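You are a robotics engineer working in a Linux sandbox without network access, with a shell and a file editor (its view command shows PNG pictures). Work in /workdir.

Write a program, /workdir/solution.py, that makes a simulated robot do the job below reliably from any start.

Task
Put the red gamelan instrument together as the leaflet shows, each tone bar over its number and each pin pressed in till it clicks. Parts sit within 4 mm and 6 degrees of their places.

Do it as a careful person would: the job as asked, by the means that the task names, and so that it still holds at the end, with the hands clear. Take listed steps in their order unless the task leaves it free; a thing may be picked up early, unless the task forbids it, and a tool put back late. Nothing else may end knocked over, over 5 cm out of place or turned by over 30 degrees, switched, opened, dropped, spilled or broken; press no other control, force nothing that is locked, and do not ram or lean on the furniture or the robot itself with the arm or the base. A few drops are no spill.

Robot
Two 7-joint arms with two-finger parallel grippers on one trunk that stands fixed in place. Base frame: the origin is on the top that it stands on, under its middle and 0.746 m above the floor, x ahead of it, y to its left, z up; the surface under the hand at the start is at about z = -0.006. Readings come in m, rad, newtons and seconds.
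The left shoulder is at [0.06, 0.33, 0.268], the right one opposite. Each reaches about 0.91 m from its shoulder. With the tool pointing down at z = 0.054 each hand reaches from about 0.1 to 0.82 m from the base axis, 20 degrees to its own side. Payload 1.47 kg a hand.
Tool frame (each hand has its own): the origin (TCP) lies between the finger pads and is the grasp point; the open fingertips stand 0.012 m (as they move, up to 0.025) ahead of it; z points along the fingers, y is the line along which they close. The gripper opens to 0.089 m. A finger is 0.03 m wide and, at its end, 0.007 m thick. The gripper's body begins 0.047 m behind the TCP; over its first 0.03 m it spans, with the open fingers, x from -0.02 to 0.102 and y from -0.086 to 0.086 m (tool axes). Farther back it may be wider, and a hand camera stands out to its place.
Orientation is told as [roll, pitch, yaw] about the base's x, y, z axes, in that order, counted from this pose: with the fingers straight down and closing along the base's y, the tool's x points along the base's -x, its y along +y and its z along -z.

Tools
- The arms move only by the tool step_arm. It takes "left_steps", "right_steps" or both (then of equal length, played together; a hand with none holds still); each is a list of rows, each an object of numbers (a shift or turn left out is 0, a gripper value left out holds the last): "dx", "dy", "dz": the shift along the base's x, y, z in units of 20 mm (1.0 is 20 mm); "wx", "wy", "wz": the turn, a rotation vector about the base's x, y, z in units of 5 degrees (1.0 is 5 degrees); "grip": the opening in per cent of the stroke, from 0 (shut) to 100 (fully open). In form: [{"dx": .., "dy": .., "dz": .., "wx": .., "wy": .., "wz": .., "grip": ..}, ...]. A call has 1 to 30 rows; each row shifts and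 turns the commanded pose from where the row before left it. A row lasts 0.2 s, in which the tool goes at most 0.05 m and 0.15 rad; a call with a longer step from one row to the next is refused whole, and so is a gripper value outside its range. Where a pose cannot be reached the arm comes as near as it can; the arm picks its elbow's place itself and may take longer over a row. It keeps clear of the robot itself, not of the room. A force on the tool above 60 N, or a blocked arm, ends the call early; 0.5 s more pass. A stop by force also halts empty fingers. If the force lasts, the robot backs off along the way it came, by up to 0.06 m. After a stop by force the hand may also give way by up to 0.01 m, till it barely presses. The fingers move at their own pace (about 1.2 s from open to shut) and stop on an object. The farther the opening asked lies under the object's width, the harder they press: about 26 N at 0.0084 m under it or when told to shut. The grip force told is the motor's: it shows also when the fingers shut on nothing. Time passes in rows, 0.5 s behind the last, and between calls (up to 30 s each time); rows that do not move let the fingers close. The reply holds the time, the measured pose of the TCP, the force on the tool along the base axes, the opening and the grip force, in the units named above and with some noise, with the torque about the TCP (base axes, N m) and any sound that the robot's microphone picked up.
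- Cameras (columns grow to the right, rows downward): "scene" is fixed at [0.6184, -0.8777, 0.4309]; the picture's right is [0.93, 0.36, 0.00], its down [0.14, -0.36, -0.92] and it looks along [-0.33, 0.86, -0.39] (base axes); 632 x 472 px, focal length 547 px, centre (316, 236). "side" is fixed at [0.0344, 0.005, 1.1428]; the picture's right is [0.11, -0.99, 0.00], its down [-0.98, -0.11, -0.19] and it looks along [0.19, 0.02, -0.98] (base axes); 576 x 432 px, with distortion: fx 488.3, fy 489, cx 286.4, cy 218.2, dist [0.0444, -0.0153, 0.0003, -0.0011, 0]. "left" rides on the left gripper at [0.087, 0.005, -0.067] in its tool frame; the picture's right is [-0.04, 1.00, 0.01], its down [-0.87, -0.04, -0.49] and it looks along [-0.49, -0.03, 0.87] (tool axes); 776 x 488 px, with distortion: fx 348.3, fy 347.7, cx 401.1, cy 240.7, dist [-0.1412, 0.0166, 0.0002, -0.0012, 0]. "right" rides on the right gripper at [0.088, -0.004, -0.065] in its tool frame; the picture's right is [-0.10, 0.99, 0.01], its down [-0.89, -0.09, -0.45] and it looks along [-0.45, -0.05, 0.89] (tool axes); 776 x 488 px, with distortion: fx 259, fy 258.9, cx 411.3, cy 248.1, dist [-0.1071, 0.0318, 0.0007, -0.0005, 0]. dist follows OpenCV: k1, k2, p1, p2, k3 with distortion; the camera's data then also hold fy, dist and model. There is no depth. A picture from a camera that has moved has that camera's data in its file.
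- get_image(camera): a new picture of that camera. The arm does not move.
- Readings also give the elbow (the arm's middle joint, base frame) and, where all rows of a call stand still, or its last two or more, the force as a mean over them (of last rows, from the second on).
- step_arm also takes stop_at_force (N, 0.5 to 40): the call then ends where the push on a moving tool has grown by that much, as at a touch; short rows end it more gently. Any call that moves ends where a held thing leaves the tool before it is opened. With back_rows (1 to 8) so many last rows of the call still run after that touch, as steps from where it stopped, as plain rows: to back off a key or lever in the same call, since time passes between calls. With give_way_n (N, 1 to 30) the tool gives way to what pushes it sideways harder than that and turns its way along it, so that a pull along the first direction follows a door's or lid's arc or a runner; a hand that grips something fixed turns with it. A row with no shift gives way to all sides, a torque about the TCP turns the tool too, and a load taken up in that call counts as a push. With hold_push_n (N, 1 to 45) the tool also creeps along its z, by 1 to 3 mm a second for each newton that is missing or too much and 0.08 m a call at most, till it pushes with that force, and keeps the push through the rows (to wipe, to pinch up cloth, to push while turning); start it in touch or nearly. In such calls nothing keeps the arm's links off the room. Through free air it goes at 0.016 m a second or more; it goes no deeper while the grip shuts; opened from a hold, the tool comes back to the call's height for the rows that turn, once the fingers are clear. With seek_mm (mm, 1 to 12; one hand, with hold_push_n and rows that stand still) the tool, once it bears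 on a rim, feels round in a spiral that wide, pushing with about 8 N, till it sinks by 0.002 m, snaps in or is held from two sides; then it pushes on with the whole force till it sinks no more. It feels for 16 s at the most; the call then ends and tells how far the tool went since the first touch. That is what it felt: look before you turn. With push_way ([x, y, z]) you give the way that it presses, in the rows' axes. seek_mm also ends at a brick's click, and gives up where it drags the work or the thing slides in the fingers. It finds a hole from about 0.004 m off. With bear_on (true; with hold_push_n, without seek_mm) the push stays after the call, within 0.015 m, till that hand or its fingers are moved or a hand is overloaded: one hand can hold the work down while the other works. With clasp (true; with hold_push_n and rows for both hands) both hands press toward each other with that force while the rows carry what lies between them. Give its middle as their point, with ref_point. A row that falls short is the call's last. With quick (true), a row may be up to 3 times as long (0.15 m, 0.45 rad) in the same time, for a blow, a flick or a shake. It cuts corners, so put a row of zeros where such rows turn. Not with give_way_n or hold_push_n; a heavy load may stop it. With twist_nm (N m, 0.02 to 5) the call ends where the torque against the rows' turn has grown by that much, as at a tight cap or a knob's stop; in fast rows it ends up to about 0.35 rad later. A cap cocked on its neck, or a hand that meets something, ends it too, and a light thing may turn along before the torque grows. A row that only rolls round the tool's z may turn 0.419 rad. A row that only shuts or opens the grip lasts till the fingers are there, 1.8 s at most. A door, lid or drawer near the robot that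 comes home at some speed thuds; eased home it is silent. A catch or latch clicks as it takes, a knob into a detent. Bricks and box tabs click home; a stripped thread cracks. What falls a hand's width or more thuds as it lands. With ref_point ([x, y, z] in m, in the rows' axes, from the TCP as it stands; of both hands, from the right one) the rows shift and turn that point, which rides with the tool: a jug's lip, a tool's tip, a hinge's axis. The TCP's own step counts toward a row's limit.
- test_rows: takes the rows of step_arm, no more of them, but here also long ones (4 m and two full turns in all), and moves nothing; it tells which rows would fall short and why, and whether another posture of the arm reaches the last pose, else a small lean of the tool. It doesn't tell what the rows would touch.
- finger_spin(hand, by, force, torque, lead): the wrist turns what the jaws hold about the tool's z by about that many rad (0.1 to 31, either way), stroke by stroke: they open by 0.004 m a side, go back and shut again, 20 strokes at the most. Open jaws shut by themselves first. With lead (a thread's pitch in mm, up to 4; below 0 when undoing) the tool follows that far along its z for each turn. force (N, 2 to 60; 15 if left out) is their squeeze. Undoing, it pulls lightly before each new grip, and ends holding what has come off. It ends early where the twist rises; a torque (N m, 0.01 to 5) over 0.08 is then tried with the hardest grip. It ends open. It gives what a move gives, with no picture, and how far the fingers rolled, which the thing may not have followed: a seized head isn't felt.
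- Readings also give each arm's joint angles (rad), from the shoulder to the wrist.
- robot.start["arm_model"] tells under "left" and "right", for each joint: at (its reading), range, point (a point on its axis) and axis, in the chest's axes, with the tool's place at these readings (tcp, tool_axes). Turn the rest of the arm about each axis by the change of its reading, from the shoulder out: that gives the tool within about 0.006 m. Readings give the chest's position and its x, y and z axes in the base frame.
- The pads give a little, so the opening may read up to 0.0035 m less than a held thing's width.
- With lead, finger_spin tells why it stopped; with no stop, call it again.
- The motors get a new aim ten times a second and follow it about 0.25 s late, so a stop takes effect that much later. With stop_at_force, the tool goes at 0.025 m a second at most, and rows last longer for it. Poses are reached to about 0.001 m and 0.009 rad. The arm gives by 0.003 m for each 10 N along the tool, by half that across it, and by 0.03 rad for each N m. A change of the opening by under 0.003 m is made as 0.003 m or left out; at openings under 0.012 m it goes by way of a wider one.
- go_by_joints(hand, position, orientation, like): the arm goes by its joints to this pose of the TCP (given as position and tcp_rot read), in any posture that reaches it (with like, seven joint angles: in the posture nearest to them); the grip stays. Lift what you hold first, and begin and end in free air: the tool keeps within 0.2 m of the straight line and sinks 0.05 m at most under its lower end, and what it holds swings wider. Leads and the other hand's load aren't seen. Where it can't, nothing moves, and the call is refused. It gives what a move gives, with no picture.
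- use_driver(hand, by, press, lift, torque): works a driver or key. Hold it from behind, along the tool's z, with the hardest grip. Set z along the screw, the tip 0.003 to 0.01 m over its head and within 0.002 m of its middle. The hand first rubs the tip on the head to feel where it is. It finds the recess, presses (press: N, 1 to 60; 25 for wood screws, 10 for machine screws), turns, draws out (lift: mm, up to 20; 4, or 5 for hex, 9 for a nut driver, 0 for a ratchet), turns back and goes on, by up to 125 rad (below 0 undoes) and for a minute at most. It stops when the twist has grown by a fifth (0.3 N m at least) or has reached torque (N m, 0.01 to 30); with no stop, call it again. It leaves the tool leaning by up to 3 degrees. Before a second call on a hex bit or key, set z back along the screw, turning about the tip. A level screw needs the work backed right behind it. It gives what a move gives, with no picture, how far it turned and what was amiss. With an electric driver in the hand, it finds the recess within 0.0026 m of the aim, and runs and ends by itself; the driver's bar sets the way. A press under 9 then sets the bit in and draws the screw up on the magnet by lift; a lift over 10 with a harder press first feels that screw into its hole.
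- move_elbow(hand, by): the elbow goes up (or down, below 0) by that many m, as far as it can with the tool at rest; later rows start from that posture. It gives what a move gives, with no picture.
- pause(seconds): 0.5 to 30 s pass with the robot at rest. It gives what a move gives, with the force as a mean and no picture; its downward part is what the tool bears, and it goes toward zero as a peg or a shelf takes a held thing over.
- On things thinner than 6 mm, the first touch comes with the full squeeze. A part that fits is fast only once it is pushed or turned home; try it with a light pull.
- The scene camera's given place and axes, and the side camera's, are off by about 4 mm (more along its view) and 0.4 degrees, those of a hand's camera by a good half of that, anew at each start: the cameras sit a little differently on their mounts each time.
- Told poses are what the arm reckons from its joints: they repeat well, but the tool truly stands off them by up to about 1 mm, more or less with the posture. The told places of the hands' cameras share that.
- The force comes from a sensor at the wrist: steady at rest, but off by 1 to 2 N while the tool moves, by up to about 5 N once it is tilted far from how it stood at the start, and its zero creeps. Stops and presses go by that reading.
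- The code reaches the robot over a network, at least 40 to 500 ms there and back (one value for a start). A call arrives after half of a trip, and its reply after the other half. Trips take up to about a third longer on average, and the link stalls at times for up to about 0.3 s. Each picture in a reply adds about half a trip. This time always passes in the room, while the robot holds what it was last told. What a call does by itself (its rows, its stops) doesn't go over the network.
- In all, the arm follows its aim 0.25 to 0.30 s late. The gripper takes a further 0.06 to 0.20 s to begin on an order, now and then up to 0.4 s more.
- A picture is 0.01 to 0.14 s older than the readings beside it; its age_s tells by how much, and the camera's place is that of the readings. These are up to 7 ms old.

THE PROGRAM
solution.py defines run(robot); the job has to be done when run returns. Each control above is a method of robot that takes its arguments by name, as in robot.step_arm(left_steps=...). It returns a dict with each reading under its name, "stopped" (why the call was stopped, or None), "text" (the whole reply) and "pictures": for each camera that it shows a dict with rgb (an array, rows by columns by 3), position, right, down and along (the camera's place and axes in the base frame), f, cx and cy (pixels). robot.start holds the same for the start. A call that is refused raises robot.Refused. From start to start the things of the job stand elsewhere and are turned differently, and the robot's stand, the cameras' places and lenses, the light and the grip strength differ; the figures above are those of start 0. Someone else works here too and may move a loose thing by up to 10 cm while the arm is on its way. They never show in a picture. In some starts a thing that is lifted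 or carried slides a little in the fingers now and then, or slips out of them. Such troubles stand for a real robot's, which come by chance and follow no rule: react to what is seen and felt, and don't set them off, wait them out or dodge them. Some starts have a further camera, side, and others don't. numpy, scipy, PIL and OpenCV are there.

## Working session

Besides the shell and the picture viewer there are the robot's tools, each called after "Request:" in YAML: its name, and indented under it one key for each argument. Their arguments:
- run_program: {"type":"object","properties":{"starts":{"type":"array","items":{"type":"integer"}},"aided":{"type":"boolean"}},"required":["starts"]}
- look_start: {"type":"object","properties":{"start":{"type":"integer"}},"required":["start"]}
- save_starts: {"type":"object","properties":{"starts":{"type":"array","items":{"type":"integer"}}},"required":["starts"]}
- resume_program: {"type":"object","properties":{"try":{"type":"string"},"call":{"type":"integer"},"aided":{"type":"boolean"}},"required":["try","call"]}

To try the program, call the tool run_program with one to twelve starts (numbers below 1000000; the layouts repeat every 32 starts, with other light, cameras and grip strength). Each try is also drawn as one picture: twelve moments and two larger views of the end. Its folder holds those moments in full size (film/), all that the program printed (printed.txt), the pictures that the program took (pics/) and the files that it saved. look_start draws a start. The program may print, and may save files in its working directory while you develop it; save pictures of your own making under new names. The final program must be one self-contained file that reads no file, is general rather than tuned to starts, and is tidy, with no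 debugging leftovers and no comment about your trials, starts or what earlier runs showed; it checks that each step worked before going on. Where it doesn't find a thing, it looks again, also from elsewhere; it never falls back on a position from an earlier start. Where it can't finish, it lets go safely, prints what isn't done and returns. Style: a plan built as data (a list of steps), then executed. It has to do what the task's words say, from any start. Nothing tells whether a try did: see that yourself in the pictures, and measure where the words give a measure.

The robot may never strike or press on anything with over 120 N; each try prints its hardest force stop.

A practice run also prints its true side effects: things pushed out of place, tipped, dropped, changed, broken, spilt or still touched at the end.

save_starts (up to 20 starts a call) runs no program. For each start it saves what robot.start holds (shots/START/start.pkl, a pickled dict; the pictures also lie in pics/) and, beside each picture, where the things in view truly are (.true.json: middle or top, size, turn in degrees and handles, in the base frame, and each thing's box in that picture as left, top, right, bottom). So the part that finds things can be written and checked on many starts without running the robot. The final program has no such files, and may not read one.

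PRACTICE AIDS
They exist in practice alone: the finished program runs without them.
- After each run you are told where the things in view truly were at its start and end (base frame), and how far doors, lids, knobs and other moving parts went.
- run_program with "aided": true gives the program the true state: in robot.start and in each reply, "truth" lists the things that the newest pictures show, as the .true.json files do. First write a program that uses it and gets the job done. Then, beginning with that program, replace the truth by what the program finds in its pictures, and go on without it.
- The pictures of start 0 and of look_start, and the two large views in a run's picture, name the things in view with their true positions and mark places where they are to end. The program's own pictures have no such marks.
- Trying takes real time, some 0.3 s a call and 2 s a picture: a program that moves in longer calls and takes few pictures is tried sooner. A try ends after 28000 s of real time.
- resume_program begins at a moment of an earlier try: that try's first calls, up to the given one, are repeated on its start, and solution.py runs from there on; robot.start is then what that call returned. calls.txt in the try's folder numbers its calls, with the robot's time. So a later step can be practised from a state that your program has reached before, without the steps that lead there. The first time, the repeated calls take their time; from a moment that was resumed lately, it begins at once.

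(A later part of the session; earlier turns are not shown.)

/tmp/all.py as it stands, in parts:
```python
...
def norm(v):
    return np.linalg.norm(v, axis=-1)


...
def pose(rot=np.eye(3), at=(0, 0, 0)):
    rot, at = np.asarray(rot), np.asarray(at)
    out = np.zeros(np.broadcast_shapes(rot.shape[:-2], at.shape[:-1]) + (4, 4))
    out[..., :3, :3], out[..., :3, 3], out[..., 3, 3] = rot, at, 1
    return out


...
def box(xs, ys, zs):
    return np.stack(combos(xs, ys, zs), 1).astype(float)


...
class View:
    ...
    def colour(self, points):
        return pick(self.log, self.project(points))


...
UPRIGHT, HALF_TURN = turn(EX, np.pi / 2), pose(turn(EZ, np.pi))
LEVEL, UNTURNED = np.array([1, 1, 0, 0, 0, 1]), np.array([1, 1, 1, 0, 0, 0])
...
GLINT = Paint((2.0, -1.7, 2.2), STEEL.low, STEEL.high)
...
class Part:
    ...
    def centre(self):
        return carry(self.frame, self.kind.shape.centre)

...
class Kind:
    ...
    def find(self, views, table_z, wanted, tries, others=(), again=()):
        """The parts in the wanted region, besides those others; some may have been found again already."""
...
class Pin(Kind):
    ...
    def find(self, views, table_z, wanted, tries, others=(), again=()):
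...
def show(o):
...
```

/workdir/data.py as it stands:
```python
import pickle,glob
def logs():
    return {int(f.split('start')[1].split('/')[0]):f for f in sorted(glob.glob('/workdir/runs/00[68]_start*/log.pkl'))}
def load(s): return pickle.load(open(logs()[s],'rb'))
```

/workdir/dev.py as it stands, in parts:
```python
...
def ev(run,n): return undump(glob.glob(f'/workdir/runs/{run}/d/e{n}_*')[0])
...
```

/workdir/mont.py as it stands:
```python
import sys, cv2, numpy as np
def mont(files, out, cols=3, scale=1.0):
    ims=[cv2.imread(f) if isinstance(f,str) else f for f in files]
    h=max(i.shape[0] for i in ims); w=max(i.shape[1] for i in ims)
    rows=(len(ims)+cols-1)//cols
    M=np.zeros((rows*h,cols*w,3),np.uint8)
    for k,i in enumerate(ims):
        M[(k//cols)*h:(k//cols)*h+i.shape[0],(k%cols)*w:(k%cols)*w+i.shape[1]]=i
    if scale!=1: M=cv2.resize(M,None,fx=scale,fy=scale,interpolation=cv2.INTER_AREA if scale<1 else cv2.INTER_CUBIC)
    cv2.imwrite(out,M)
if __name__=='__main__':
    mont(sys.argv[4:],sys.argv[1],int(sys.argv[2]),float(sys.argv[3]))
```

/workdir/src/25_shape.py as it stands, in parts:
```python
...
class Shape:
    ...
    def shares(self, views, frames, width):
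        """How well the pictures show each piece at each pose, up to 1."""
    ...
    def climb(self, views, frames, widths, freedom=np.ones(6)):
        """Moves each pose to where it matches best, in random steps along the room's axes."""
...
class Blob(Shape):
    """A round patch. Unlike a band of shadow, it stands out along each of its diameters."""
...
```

View /workdir/v/a.png

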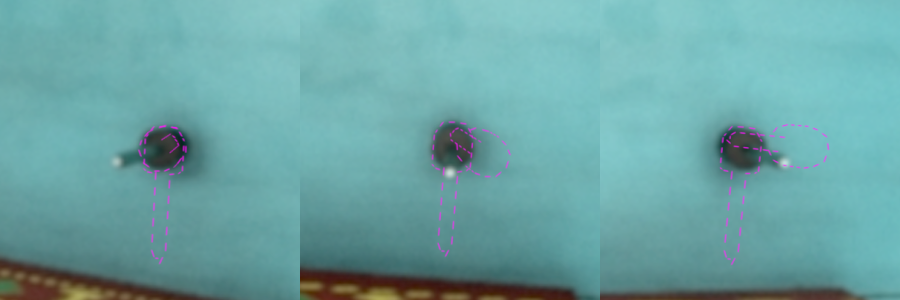

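```bash
cd /workdir && sed -n '/^class Blob/,$p' src/25_shape.py; grep -n 'Paint(' src/*.py | cut -c1-170 | head -20; sed -n '/^class Paint/,/^$/p' src/2*.py; sed -n '/def suits/,/^$/p' src/2*.py; cat > /tmp/a.py <<'EOF'
from dev import *
c=ev('034_start141',126); st=c['job'].stock; R=c['job'].room; kind,views=c['args'][:2]
w=lambda p: norm((p-[0.201,-0.002,0])[...,:2])<0.05
for h in kind.head.find(views,R.table_z,w,4):
    print(show(h),R.table_z,R.scale)
    print([v.colour(h.centre[None]) for v in views],[v.colour(h.centre[None]+[0.02,0,0]) for v in views])
    F=pose(UPRIGHT.T,h.centre); print(kind.shape.shares(views,F,0.002))
    for r in (0.0015,0.002,0.003):
        b=Blob(r,GLINT,R.scale); fr,sc=b.climb(views,pose(at=h.centre+box((-.002,0,.002),(-.002,0,.002),(0.036,0.04))),[0.001]*4,UNTURNED); print(r,sc.max(),fr[sc.argmax()][:3,3]*1e3)
EOF
./py /tmp/a.py
```

```text
class Blob(Shape):
    """A round patch. Unlike a band of shadow, it stands out along each of its diameters."""

    def __init__(self, radius, paint, scale):
        rim = circle(radius, 16)
        super().__init__([(rim[k::8], paint, radius / 2, 0, False) for k in range(8)], scale)

    def match(self, views, frames, width):
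        shares = self.shares(views, frames, max(width, 0.4 * self.radius))
        return 0.7 * shares.min(-1) + 0.3 * shares.mean(-1)


def best_views(views, points, count):
    """The views that show the points most fully, nearly and steeply."""
    ways = [view.eye - points.mean(0) for view in views]
    merits = [view.sees(points).mean() ** 3 * unit(way)[2] ** 2 / norm(way) for view, way in zip(views, ways)]
    return [views[k] for k in np.argsort(merits)[::-1][:count] if merits[k] > 0.2 * max(merits)]


def top_few(frames, scores, count):
    return frames[np.argsort(-scores)[:count]]


src/25_shape.py:31:        self.paint = Paint(*zip(*((p.tint, p.low, p.high, p.middling) for p in paints)))
src/30_trough.py:17:    return Shape([(rectangle(*TROUGH_HALF, 0.015), Paint(2 * RED), 0.02, 0, False),
src/30_trough.py:18:                  (np.concatenate(pits), Paint(-2 * RED), 0.003, 0, False),
src/30_trough.py:19:                  (np.concatenate(ropes), Paint(2 * GREEN), 0.003, 0, False)])
src/30_trough.py:23:TROUGH_TOP = Shape([(rectangle(*TROUGH_HALF, 0.04), Paint(RED - GREEN), 0.015, 0, False),
src/30_trough.py:24:                    (rectangle(*TROUGH_HALF, 0.04), Paint(RED), 0.015, 0, False)])
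src/30_trough.py:25:LEAFLET = Shape([(rectangle(0.21, 0.151, 0.03) + 0.151 * EY, Paint(RED + 0.5 * BLUE), 0.008, 0, False)])
src/30_trough.py:29:TABLE = Shape([(rectangle(*TABLE_HALF, 0.04), Paint((-3, 1.5, 1.5)), 0.03, 0, False)])
src/40_kinds.py:10:BLACK = Paint((-0.5, -1.2, -1.1), (0, -0.33, -0.12), (1.25, 0.17, 0.3))
src/40_kinds.py:11:DARK = Paint(BLACK.tint, (0, -0.2, -0.12), (1.25, 0.25, 0.33))
src/40_kinds.py:12:STEEL = Paint((4.2, -2.3, -0.7), (1.25, -0.28, -0.1), (FAR, 0.12, 0.32), middling=True)
src/40_kinds.py:13:GLINT = Paint((2.0, -1.7, 2.2), STEEL.low, STEEL.high)
src/40_kinds.py:14:GOLD = Paint((1.2, 1.8, -1.0), (1.25, -0.15, 0.2), (FAR, 0.48, FAR))
src/40_kinds.py:15:KNOB = Paint((-2.5, 0, 1.6), (0, -0.33, -0.12), (1.65, 0.42, 0.5))
src/40_kinds.py:16:HOLE = Paint((-1.0, -1.0, 0.5))
src/40_kinds.py:17:JADE = Paint((-1.8, 6.0, -4.2), (0, -FAR, 0.22), (FAR, -0.3, FAR))
src/40_kinds.py:18:CURL = Paint((3.0, 0, 0), (1.25, -0.45, 0.25), (FAR, 0.15, FAR))
src/40_kinds.py:19:WOOD = Paint((2.0, 0, -1.2), (1.15, -0.05, 0.33), (FAR, 0.4, FAR))
src/40_kinds.py:20:BROWN = Paint((3.0, -4.8, 1.4), (1.05, 0.27, 0.2), (1.65, 0.75, FAR), middling=True)
src/40_kinds.py:241:        self.points, self.clues = self.shape.middles, [(Paint(KNOB.tint), 0.015, pose()[None])]
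class Paint:
    """A surface colour: the mix (tint) in which it stands out, and its bounds.

    def suits(self, colours):
        measures = colours @ self.MEASURES
        return np.clip(1 - np.maximum(self.low - measures, measures - self.high).max(-1) / 0.15, 0, 1)
Traceback (most recent call last):
  File "/tmp/a.py", line 5, in <module>
    print(show(h),R.table_z,R.scale)
          ~~~~^^^
  File "/tmp/all.py", line 2173, in show
    if isinstance(o, Part): return f'<{o.kind.name} {o.centre * 1e3} {o.score:.2f}>'
                                       ^^^^^^^^^^^
AttributeError: 'Head' object has no attribute 'name'. Did you mean: 'same'?
```

```bash
cd /workdir && wc -l src/*.py && cat src/40_kinds.py
```

```text
   142 src/00_geometry.py
   141 src/10_arm.py
   146 src/20_view.py
   117 src/25_shape.py
    38 src/30_trough.py
   410 src/40_kinds.py
   173 src/50_room.py
   239 src/60_body.py
   128 src/70_stock.py
   195 src/80_planner.py
   360 src/90_job.py
  2089 total
# --------------------------------------------------------------------------
# The kinds of parts: how they look, lie and are held. Each has its length along y.
# --------------------------------------------------------------------------

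UPRIGHT, HALF_TURN = turn(EX, np.pi / 2), pose(turn(EZ, np.pi))
LEVEL, UNTURNED = np.array([1, 1, 0, 0, 0, 1]), np.array([1, 1, 1, 0, 0, 0])
FIT, PASS, SHIFT = range(3)
HANDLED = 1.0
GRASP = np.dtype([("use", int), ("tool", float, (4, 4)), ("width", float), ("cost", float)])
BLACK = Paint((-0.5, -1.2, -1.1), (0, -0.33, -0.12), (1.25, 0.17, 0.3))
DARK = Paint(BLACK.tint, (0, -0.2, -0.12), (1.25, 0.25, 0.33))
STEEL = Paint((4.2, -2.3, -0.7), (1.25, -0.28, -0.1), (FAR, 0.12, 0.32), middling=True)
GLINT = Paint((2.0, -1.7, 2.2), STEEL.low, STEEL.high)
GOLD = Paint((1.2, 1.8, -1.0), (1.25, -0.15, 0.2), (FAR, 0.48, FAR))
KNOB = Paint((-2.5, 0, 1.6), (0, -0.33, -0.12), (1.65, 0.42, 0.5))
HOLE = Paint((-1.0, -1.0, 0.5))
JADE = Paint((-1.8, 6.0, -4.2), (0, -FAR, 0.22), (FAR, -0.3, FAR))
CURL = Paint((3.0, 0, 0), (1.25, -0.45, 0.25), (FAR, 0.15, FAR))
WOOD = Paint((2.0, 0, -1.2), (1.15, -0.05, 0.33), (FAR, 0.4, FAR))
BROWN = Paint((3.0, -4.8, 1.4), (1.05, 0.27, 0.2), (1.65, 0.75, FAR), middling=True)


def spun_points(profile, step):
    """Points on the body that the half profile (radius, y) sweeps about y."""
    rim = np.unique(outline(profile, step, closed=False).reshape(-1, 3), axis=0)
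    return carry(pose(turn(EY, around(8))), rim).reshape(-1, 3)


def drawn_points(segments, half, layers):
    """Points on the body that is the outline drawn out along z."""
    rim = segments[:, 0]
    face = np.concatenate([rim, rim.mean(0) + 0.66 * (rim - rim.mean(0)), rim.mean(0) + 0.33 * (rim - rim.mean(0))])
    return np.concatenate([face + z * EZ for z in np.linspace(-half, half, layers)])


def both_sides(profile, step, paint, depth, bulge):
    """The two pieces of a round shape that a half profile gives; seen aslant, its ends bulge."""
    right = outline(profile, step, closed=False)
    return [(side, paint, depth, bulge * np.sqrt(np.max(side[..., 0] ** 2) - side[..., 0] ** 2), True)
            for side in (right, right[::-1, ::-1] * [-1, 1, 1])]


def spots(view, paint, size, z, wanted):
    """Where, at height z, the picture shows spots of that paint and size; the clearest first."""
    sigma = max(0.35 * size * view.focal[0] / (view.eye[2] - z), 1.0)
    value = view.log @ paint.tint.astype(np.float32)
    response = cv2.GaussianBlur(value, (0, 0), 0.6 * sigma) - cv2.GaussianBlur(value, (0, 0), 1.6 * sigma)
    response = cv2.GaussianBlur(np.clip(response, 0, 0.8) * paint.suits(view.log), (0, 0), 0.6 * sigma)
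    peaks = (response == ndimage.maximum_filter(response, int(2 * sigma + 4))) & (response > 0.06)
    points = view.at_height(np.argwhere(peaks)[:, ::-1], z)
    keep = wanted(points) & view.sees(points)
    return top_few(points[keep], response[peaks][keep], 40)


class Part:
    """A part as it was last seen or handled; of a vague one, only the place is known."""

    def __init__(self, kind, frame, score=HANDLED, views=(), vague=False):
        self.kind, self.frame, self.score, self.views, self.vague = kind, frame, score, views, vague

    @property
    def points(self):
        return carry(self.frame, self.kind.points)

    @property
    def corners(self):
        return carry(self.frame, box(*zip(self.kind.points.min(0), self.kind.points.max(0))))

    @property
    def centre(self):
        return carry(self.frame, self.kind.shape.centre)

    def overlap(self, others):
        """How much of the part lies over the others in its views; a phantom is pieced together from them."""
        return np.mean([KDTree(unit(cloud(others) - view.eye)).query(unit(self.points - view.eye))[0]
                        < 0.002 / norm(self.centre - view.eye) for view in self.views])


def cloud(parts):
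    return np.concatenate([np.full((1, 3), FAR)] + [part.points for part in parts])


def clearest(parts):
    return max(parts, key=lambda part: part.score)


class Kind:
    """What all kinds share: a clue leads to poses, which are tried against several views.

    A clue is (paint, size, poses about the spot); heights are those that a spot may have. A match
    that scores enough is worth a closer look; one that scores sure is believed.
    A grasp is of use to FIT the part, to PASS it to the other hand, or just to SHIFT it.
    """
    view_count, view_spread, heart, spins, shift_cost, freedom = 4, 0.1, np.zeros(3), pose()[None], 8, np.ones(6)

    def __init__(self, scale):
        self.scale, self.family = scale, [self]

    def pinches(self, use, y, depth, x=(0,), roll=(0,), yaw=(0,), tilt=(0,), slide=(0,), toll=0):
        """Grasps that come from +z and close along x, but for these mm and degrees; first values are best."""
        lists = y, depth, x, roll, yaw, tilt, slide
        y, depth, x, roll, yaw, tilt, slide = values = np.array(combos(*lists), float)
        cost = toll + np.array([0.03, 0.25, 0.03, 0, 0.003, 0.005, 0.06]) @ np.abs(values - values[:, :1])
        rot = turn(EY, roll * DEGREE) @ turn(EZ, yaw * DEGREE) @ turn(EX, tilt * DEGREE) @ axes(-EZ, EY)
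        tips = pose(rot, np.c_[x, y, 0 * x] * MM * self.scale) @ pose(at=np.c_[slide, 0 * x, depth] * MM * self.scale)
        tips = np.concatenate([tips, tips @ HALF_TURN])
        local = carry(inv(tips), self.points)
        between_pads = (np.abs(local[..., 0]) < FINGER_HALF + 0.0015) & (local[..., 2] < 0.002)
        low, high = local[..., 1].min(1, where=between_pads, initial=FAR), local[..., 1].max(1, where=between_pads, initial=-FAR)
        grasps = np.zeros(len(tips), GRASP)
        grasps["use"], grasps["cost"], grasps["width"] = use, np.tile(cost, 2), np.clip(high - low, 0, STROKE)
        grasps["tool"] = tips @ pose(at=np.c_[0 * low, (low + high) / 2, -tip_reach(grasps["width"])])
        return grasps[(high > low) & (high - low < STROKE - 0.01)]

    def guesses(self, views, table_z, wanted):
        """For each spot, the poses that suit its own picture best, at each height that it may have."""
        heights = table_z + self.scale * np.array(self.heights)
        for view, (paint, size, rests) in itertools.product(views, self.clues):
            for spot in spots(view, paint, size, heights[0], wanted):
                frames = shifted(rests, spot)
                scores = self.rough.match([view], frames, self.slack)
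                if scores.max() > 0.6 * self.enough:
                    ways = (heights - heights[0])[:, None] * (view.eye - spot) / (view.eye - spot)[2]
                    yield shifted(top_few(frames, scores, 4)[:, None], ways).reshape(-1, 4, 4)

    def find(self, views, table_z, wanted, tries, others=(), again=()):
        """The parts in the wanted region, besides those others; some may have been found again already."""
        leads, found, kept = [], [*others, *again], list(others)
        for frames in self.guesses(views, table_z, wanted):
            near = best_views(views, carry(frames[0], self.shape.middles), self.view_count)
            above = carry(frames, self.shape.middles)[..., 2].min(1) > table_z - 0.005
            scores = self.rough.match(near, frames, self.slack) * above
            leads.append((scores.max(), top_few(frames, scores, 3), near))
        for _, frames, near in sorted(leads, key=lambda lead: -lead[0]):
            rivals = [part.score for part in found if near and self.same(frames[0], part.frame, near)]
            if near and len(found) < tries + len(others) + len(again) and len(rivals) < 2 and max(rivals, default=0) < 0.65:
                found.append(self.polish(near, frames))
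        found = [part.kind.settle(part, table_z) for part in found[len(others):] if part.score > self.enough]
        for part in sorted(found, key=lambda part: -part.score):
            rests = -0.005 < part.points[:, 2].min() - table_z < 0.09
            if rests and part.overlap(kept) < 0.42 and not any(self.same(part.frame, other.frame, part.views) for other in kept):
                kept.append(part)
        return kept[len(others):]

    def settle(self, part, table_z):
        """The part laid level and, if it is about that low, on the table, provided that its pictures agree."""
        upward = np.abs(part.frame[2, :3]) == np.abs(part.frame[2, :3]).max()
        up = part.frame[:3, :3] @ (upward * np.sign(part.frame[2, :3]))
        frame = pose(turn(unit(np.cross(up, EZ)), np.arccos(min(up[2], 1))), part.centre) @ shifted(part.frame, -part.centre)
        gap = carry(frame, self.points)[:, 2].min() - table_z
        lies = abs(gap) < 0.007
        spread = np.r_[np.where(upward & lies, 1e-5, 0.003), np.where(upward, 0.1, 1e-5)]
        frame, _ = self.shape.fit(part.views, shifted(frame, -gap * lies * EZ), spread)
        score = self.shape.match(part.views, frame, 0.002)
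        agrees = score > part.score - (0.1 if lies or up[2] > 0.99 else 0.02)
        return Part(self, frame, max(score, part.score), part.views) if agrees else part

    def seen_near(self, views, frame):
        """Where the views show a part that should have this pose, slid on the level; None if they don't."""
        frames, _ = self.shape.climb(views, np.array([frame] * 3), np.geomspace(0.008, 0.002, 8), LEVEL)
        upward = np.abs(frame[2, :3]) > 0.7
        spread = np.r_[np.where(upward, 0.0003, 0.001), np.where(upward, 0.02, 0.003)]
        fits = [self.shape.fit(views, start, spread, (6, 4, 3, 2)) for start in (frame, *frames)]
        seen, share = max(fits, key=lambda fit: fit[1] + 0.15 * (fit is fits[0]))
        return seen if share > 0.4 else None

    def sits(self, views, seat):
        seen = self.seen_near(views, seat)
        return seen is not None and norm(carry(seen - seat, self.points)).max() < 0.0045

    def shows(self, view, frame):
        """Whether this one close view shows the part in about that pose."""
        fitted, share = self.shape.fit([view], frame, [0.0003] * 3 + [0.003] * 3, (6, 4, 3))
        return share > 0.35 or self.shape.match([view], np.array([fitted, frame]), 0.003).max() > 0.3

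    def polish(self, views, frames):
        frames, scores = self.shape.climb(views, frames, np.geomspace(1.2 * self.slack, 0.002, 7), self.freedom)
        frame, _ = self.shape.fit(views, frames[scores.argmax()], 1e-6 + self.freedom * np.repeat([0.003, 0.1], 3), (3, 2, 2))
        if self.shape.is_round:
            frame = pose(axes(frame[:3, 1], EZ + 1e-6)[:, [1, 2, 0]], frame[:3, 3])
        return Part(self, frame, self.shape.match(views, frame, 0.002), views)

    def same(self, a, b, views):
        """Whether the two poses cover each other in so many views that they are one thing."""
        a, b = carry(a, self.heart), carry(b, self.heart)
        return np.mean([norm(np.cross(a - b, unit(a - view.eye))) < self.apart for view in views]) > 0.4


class Bar(Kind):
    """The frame lies in the middle; the number reads with +y as its top."""
    heights = (0.025, 0.004, 0.045, 0.063)
    slack, enough, sure, apart = 0.004, 0.35, 0.55, 0.025
    NUMBERS = [[(-5, 7), (1, 11), (1, -10), (-5, -10), (7, -10)],
               [(-6, 7), (-2, 10.5), (3, 10), (6, 6), (4, 1), (-4, -6), (-6, -10), (7, -10)],
               [(-6, 7), (-1, 10.5), (5, 8), (5, 3), (-1, 0.5), (6, -3), (6, -7), (0, -10), (-6, -7)],
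               [(8, -5), (-8, -5), (3, 11), (3.5, -11)],
               [(6, 10.5), (-4, 10.5), (-5, 1), (1, 3), (6, 0), (6, -6), (0, -10), (-6, -7)],
               [(5, 8), (0, 10.5), (-5, 6), (-6, -3), (-2, -10), (4, -9), (6, -4), (3, 2), (-5, 0)],
               [(-7, 10.5), (6, 10.5), (0, -1), (-2, -11)]]

    def __init__(self, scale, index, family):
        self.name, self.scale, self.family = f"tone bar {index + 1}", scale, family
        self.hole_y, half = scale * BAR_HOLE_Y[index], BAR_HOLE_Y[index] + 0.026
        side, end = (outline(line, 0.013, closed=False) for line in ([(0.019, -half), (0.019, half)], [(-0.019, -half), (0.019, -half)]))
        pieces = [(side, GOLD, 0.008, 0.004, False), (end, GOLD, 0.008, 0.004, False),
                  (circle(0.004, 6) - BAR_HOLE_Y[index] * EY, HOLE, 0.004, 0.004, False)]
        pieces += [(segments * [-1, -1, 1], *rest) for segments, *rest in pieces]
        self.shape, self.rough = Shape(pieces, scale), Shape(pieces[:4], scale)
        self.points = scale * drawn_points(rectangle(0.019, half, 0.004), 0.004, 2)
        self.clues = [(HOLE, 0.008, pose(turn(EZ, around(72))) @ pose(at=self.hole_y * EY))]
        self.number = scale * (outline(np.array(self.NUMBERS[index]) * MM, MM, closed=False).mean(1) + 0.004 * EZ)
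        self.grasps = np.concatenate(
            [self.pinches(use, y=(0, -11, 11, -22, 22, -33, 33, -44, 44), depth=(4.5, 3)) for use in (FIT, SHIFT)]
            + [self.pinches(use, y=side * np.array([10, 0, 20, -10]), depth=(depth, depth - 1.5), tilt=[side * tilt], toll=4)
               for use in (FIT, SHIFT) for side in (1, -1) for tilt, depth in ((15, 0.5), (28, -3), (40, -6.5))]
            + [self.pinches(SHIFT, y=(-42, 42), depth=[6], roll=(-15, 15, -25, 25), tilt=(0, -15, 15, -30, 30), toll=6)])

    def polish(self, views, frames):
        """Tells the bars apart by their length, counted from the hole that gave the clue."""
        frame = top_few(*self.rough.climb(views, frames, [self.slack] * 3), 1)[0]
        guesses = [(bar, frame @ pose(at=(bar.hole_y - self.hole_y) * EY)) for bar in self.family]
        guesses.sort(key=lambda guess: -guess[0].shape.match(views, guess[1], self.slack))
        part = clearest([Kind.polish(bar, views, frame[None]) for bar, frame in guesses[:3]])
        part.frame = max((part.frame, part.frame @ HALF_TURN), key=lambda f: part.kind.ink(views, f))
        return part

    def ink(self, views, frame):
        """How much ink lies along the strokes of the number."""
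        strokes = carry(frame, self.number)
        return -sum(view.colour(strokes)[:, :2].mean() for view in views if view.sees(frame[:3, 3]))


class Knob(Kind):
    """The head of a pin that stands in a hole, in wood or brass; nothing else of the pin shows then."""
    heights, freedom = (0.042, 0.036, 0.049, 0.078, 0.086, 0.094), UNTURNED
    slack, enough, apart = 0.003, 0.6, 0.009

    def __init__(self, scale):
        super().__init__(scale)
        self.shape = self.rough = Shape([(arc - 0.002 * EZ, KNOB, 0.003, 0.0065, True) for arc in np.split(circle(0.007, 16), 8)], scale)
        self.points, self.clues = self.shape.middles, [(Paint(KNOB.tint), 0.015, pose()[None])]


class Head(Kind):
    """The head of a loose pin whose shaft is hidden or in the dark."""
    heights, freedom = (0.0075, 0.018, 0.03, 0.042, 0.055, 0.075), UNTURNED
    slack, enough, apart = 0.0035, 0.45, 0.009

    def __init__(self, scale):
        super().__init__(scale)
        self.shape = self.rough = Blob(0.0085, DARK, scale)
        self.points, self.clues = self.shape.middles, [(DARK, 0.015, pose()[None])]

    def polish(self, views, frames):
        frames, scores = self.shape.climb(views, frames, [self.slack] * 5, self.freedom)
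        return Part(self, frames[scores.argmax()], scores.max() * (len(views) > 2), views)

    def settle(self, part, table_z):
        return part


class Pin(Kind):
    """The frame lies in the middle of the head; the shaft points along -y."""
    name = "pin"
    heights = (0.0075, 0.018, 0.03, 0.042, 0.063, 0.075, 0.095)
    slack, enough, sure, apart = 0.003, 0.35, 0.58, 0.009
    spins, shift_cost = pose(turn(EY, around(24))), 5.5
    HEAD = np.array([(2.5, -8), (6, -8), (7.5, -8), (7.5, 4), (6.6, 5.2), (4.5, 8), (0, 8)]) * MM
    SHAFT = np.array([(0.6, -42), (2.5, -37), (2.5, -25), (2.5, -8)]) * MM

    def __init__(self, scale):
        super().__init__(scale)
        dark = 0.9 * self.HEAD
        pieces = [*both_sides(dark[:4], 0.004, BLACK, 0.005, 1.06), *both_sides(dark[3:], 0.006, BLACK, 0.005, 0.95),
                  *both_sides(self.SHAFT[:3], 0.006, STEEL, 0.0025, 0), *both_sides(self.SHAFT[2:], 0.005, STEEL, 0.0025, 0),
                  (outline([(-MM, -0.04), (MM, -0.04)], 1, closed=False), STEEL, 0.003, 0, True)]
        self.shape = self.rough = Shape(pieces, scale, True, 0.3, STEEL, lambda head, up: 0.6 * head ** 3 * (up > 0.97))
        self.knob, self.head = Knob(scale), Head(scale)
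        self.points = scale * spun_points(np.concatenate([self.SHAFT, self.HEAD[1:]]), 0.003)
        lying = pose(turn(EZ, around(48)))
        leaning = [pose(turn(EZ, around(count)) @ turn(EX, slope * DEGREE)) for count, slope in ((24, -40), (16, 35), (12, 65), (1, 90), (1, -90))]
        self.clues = [(BLACK, 0.015, np.concatenate([lying, *leaning])),
                      (GLINT, 0.005, np.concatenate([lying @ pose(at=y * EY) for y in np.arange(0.012, 0.04, 0.005)]))]
        slides, rolls = (0, -5, 5, -10, 10, -13, 13, -17, 17), (0, -14, 14, -26, 26, -38, 38)
        endwise = self.pinches(SHIFT, y=[-17], depth=(6, 4.5, 3), roll=rolls, yaw=(90, 82, 98, 75, 105), slide=slides, toll=1)
        ends = carry(inv(endwise["tool"]), scale * box([0], (self.SHAFT[0, 1], 0), [0]))
        self.grasps = np.concatenate([
            *(self.pinches(FIT, y=[0], depth=[5.5 - abs(tilt) / 30], roll=range(0, 180, 15), tilt=[tilt - 90],
                           slide=[0.3 * tilt], toll=abs(tilt) / 60) for tilt in (0, 15, -15, 30, -30)),
            self.pinches(PASS, y=(-28, -33, -39, -44), depth=(6.5, 4.5, 3), roll=(0, -10, 10, -20, 20, -30, 30), tilt=(0, -12, 12, 25)),
            *(self.pinches(use, y=(-35, -40), depth=np.array([6, 4.5]) / np.cos(tilt * DEGREE), yaw=yaws, tilt=[tilt], slide=[15.5], toll=2)
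              for tilt in (35, 44) for use, yaws in ((PASS, [0]), (SHIFT, (20, -20, 40, -40)))),
            self.pinches(PASS, y=[-36], depth=(12, 6), roll=range(0, 360, 30), tilt=(45, 65, 90), toll=1),
            self.pinches(SHIFT, y=[-2], depth=(6, 4, 2.5), roll=rolls[:3], tilt=(0, -15, 15, -30, 30, -42, 42, -60), slide=slides),
            self.pinches(SHIFT, y=[-8], depth=(6, 4, 2.5), roll=rolls[:5], yaw=(20, -20, 45, -45), slide=slides, toll=0.3),
            endwise[(np.abs(ends[..., 0]) < FINGER_HALF + np.array([-0.0015, 0.001])).all(1)]])
        self.grasps = self.grasps[(self.grasps["use"] != PASS) | (self.grasps["width"] < 0.008)]

    def find(self, views, table_z, wanted, tries, others=(), again=()):
        standing = [Part(self, knob.frame @ pose(UPRIGHT), knob.score, knob.views) for knob in self.knob.find(views, table_z, wanted, tries, others)]
        pins = standing + super().find(views, table_z, wanted, tries, [*others, *standing], again)
        sure = [*others, *(pin for pin in pins if pin.score > self.sure)]
        for head in self.head.find(views, table_z, wanted, tries, sure):
            grown = self.grown_from(head, table_z)
            rivals = [pin for pin in pins if self.same(pin.frame, head.frame, head.views)]
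            if grown.overlap(sure) < 0.3:
                pins = [pin for pin in pins if pin not in rivals] + [clearest([grown, *rivals])]
        return pins

    def grown_from(self, head, table_z):
        """The likeliest pin with this head and with its tip as low as it can be; a clear head counts in its favour."""
        slope = np.arcsin(np.clip((head.centre[2] - table_z - 0.002) / (-self.SHAFT[0, 1] * self.scale), 0, 1))
        yaws, slopes = combos(around(72), slope - np.array([0, 0.07, 0.14]))
        frames = head.frame @ pose(turn(EZ, yaws) @ turn(EX, slopes))
        frames = top_few(frames, self.shape.match(head.views, frames, self.slack), 8)
        frames, scores = self.shape.climb(head.views, frames, [0.002] * 4, UNTURNED)
        return Part(self, frames[scores.argmax()], (scores.max() + head.score) / 2 + 0.03, head.views, vague=True)

    def shows(self, view, frame):
        return super().shows(view, frame) or (frame[2, 1] > 0.99 and self.knob.shows(view, pose(at=frame[:3, 3])))

    def sits(self, views, seat):
        """A pin need not be pressed home yet."""
        knob = self.knob.polish(views, pose(at=seat[:3, 3] + box([0], [0], (0, 0.007, 0.014))))
        miss = knob.frame[:3, 3] - seat[:3, 3]
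        return knob.score > 0.25 and norm(miss[:2]) < 0.005 and abs(miss[2]) < PIN_ENGAGED * self.scale


class Scroll(Kind):
    """The frame lies in the middle of the shoulder; the tenon points along -y, the head leans to -x."""
    name = "scroll"
    heights, view_count, heart = (0.035, 0.021, 0.05, 0.065), 6, np.array([-0.01, 0.034, 0])
    slack, enough, sure, apart, view_spread = 0.006, 0.23, 0.42, 0.03, 0.16
    BODY = np.array([(14, 0), (14, 19), (5.5, 34), (4, 40), (3, 56), (-1, 63), (-10, 70.5), (-16, 71.5),
                     (-26, 69.5), (-31, 67), (-37, 56), (-39, 47), (-34, 28), (-21, 13), (-16.5, 0)]) * MM
    TENON = np.array([(-8.8, -1), (-8.8, -18), (-6.8, -22), (6.8, -22), (8.8, -18), (8.8, -1)]) * MM
    EYE = np.array([-18.7, 50.6, 0]) * MM

    def __init__(self, scale):
        super().__init__(scale)
        angle = np.linspace(1, 11.35 ** 1.6, 18) ** (1 / 1.6)
        curl = (2.55 + angle[:, None] * 5 / np.pi) * heading(angle)[:, :2] + self.EYE[:2] / MM
        line = outline(np.concatenate([curl, [(-1.2, 5)]]) * MM, 0.009, closed=False)
        edge = 0.0009 * unit(np.cross(line[:, 1] - line[:, 0], EZ))[:, None]
        pieces = [(outline(self.BODY, 0.009, closed=False), JADE, 0.008, 0.02, True),
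                  (outline(self.TENON, 0.006), WOOD, 0.006, 0.0137, True),
                  (np.concatenate([line + edge, (line - edge)[:, ::-1]]), CURL, 0.0009, 0.02, False)]
        self.shape, self.rough = (Shape(some, scale, False, 1, WOOD, lambda body, up: 0.9 * body * (up > 0.7)) for some in (pieces, pieces[:2]))
        self.points = scale * np.concatenate([drawn_points(outline(self.BODY, 0.004), 0.02, 9),
                                              drawn_points(outline(self.TENON, 0.004), 0.0137, 6)])
        flips = turn(EX, np.array([0, np.pi]))
        tips = np.concatenate([flips, UPRIGHT @ turn(EZ, np.array([0, 62, -45, -105]) * DEGREE)])
        rests, whirls = (pose((turn(EZ, around(24))[:, None] @ turns).reshape(-1, 3, 3)) for turns in (tips, flips))
        self.clues = [(JADE, 0.05, rests @ pose(at=-self.heart))]
        self.tumbles = pose(at=self.heart) @ pose(Rotation.random(1200, 0).as_matrix()) @ pose(at=-self.heart)
        self.whirls = pose(at=scale * self.EYE) @ whirls @ pose(at=-scale * self.EYE)
        self.grasps = np.concatenate([
            self.pinches(FIT, x=[-12], y=[55], depth=(12, 7), roll=[90], tilt=(-90, -72, -108, -55, -125)),
            self.pinches(PASS, y=(-20, -24), depth=(12, 7, 2), roll=(0, 90, 180, 270), tilt=(0, 15, 30)),
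            self.pinches(PASS, y=[-27], depth=(4, 0), roll=(0, 90, 180, 270), tilt=[-20], toll=9),
            self.pinches(SHIFT, x=[-15], y=(48, 56), depth=(8, 0), roll=(0, 180, 20, 160, 200, 340),
                         yaw=(0, -30, 30, -60, 60), tilt=(0, -20, 20, -38, 38)),
            self.pinches(SHIFT, x=[-12], y=(38, 50), depth=(4, -4), roll=[90], tilt=range(-180, 180, 20))])
        self.grasps = self.grasps[(self.grasps["use"] != PASS) | (self.grasps["width"] < 0.028 * scale)]

    def shows(self, view, frame):
        """Seen edge on, a scroll has little outline to go by; then its colour tells."""
        points = carry(frame, self.points[self.points[:, 1] > 0.005] * 0.85 + 0.15 * self.heart)
        return super().shows(view, frame) or np.mean(JADE.suits(view.colour(points)) + ~view.sees(points) > 0.5) > 0.6

    def polish(self, views, frames):
        """A scroll may lean any way, and looks much alike when whirled about its round head: all such turns are tried."""
        hits = [super().polish(views, frames)]
        frames, scores = self.rough.climb(views, frames, [self.slack] * 4)
        frame = frames[scores.argmax()]
        for turns in (self.tumbles, self.whirls, self.tumbles, self.whirls):
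            if scores.max() > 0.3 and clearest(hits).score < 0.7:
                frames = top_few(frame @ turns, self.rough.match(views, frame @ turns, 1.3 * self.slack), 24)
                frames, _ = self.rough.climb(views, frames, np.geomspace(1.3, 0.6, 5) * self.slack)
                frames = top_few(*self.shape.climb(views, frames, [0.6 * self.slack]), 4)
                hits += [Kind.polish(self, views, frame[None]) for frame in frames]
                frame = clearest(hits).frame
        return clearest(hits)


class Mallet(Kind):
    """The frame lies in the middle; the head is at +y."""
    name = "mallet"
    heights = (0.022, 0.017, 0.028, 0.036)
    slack, enough, sure, apart, spins = 0.005, 0.35, 0.5, 0.05, pose(turn(EY, around(36)))
    HANDLE = np.array([(0, -90), (6.5, -89), (6.5, 65)]) * MM
    HEAD = np.array([(6.5, 65), (12, 65), (17.5, 73), (17.5, 82), (12, 90), (0, 90)]) * MM

    def __init__(self, scale):
        super().__init__(scale)
        pieces = both_sides(self.HANDLE, 0.014, BROWN, 0.005, 1) + both_sides(self.HEAD, 0.007, WOOD, 0.008, 0.75)
        self.shape = self.rough = Shape(pieces, scale, True)
        self.points = scale * spun_points(np.concatenate([self.HANDLE, self.HEAD[1:]]), 0.004)
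        self.clues = [(WOOD, 0.028, pose(turn(EZ, around(90))) @ pose(at=-0.0775 * scale * EY))]
        self.grasps = np.concatenate([self.pinches(FIT, y=(14, 8, 2), depth=(7, 5), roll=(0, -10, 10, -20, 20)),
                                      self.pinches(SHIFT, y=(30, 44, 0, -25), depth=(6, 4), roll=(0, -20, 20, -35, 35),
                                                   tilt=(0, -20, 20, -35, 35))])

    def sits(self, views, seat):
        """The cradles leave the mallet free lengthwise, so that is measured closely."""
        part = self.polish(views, seat[None])
        miss = carry(part.frame - seat, box([0], (-0.04, 0.04), [0]))
        return part.score > self.enough and norm(miss).max() < 0.005 and abs(miss[0] @ seat[:3, 1]) < 0.0023
```

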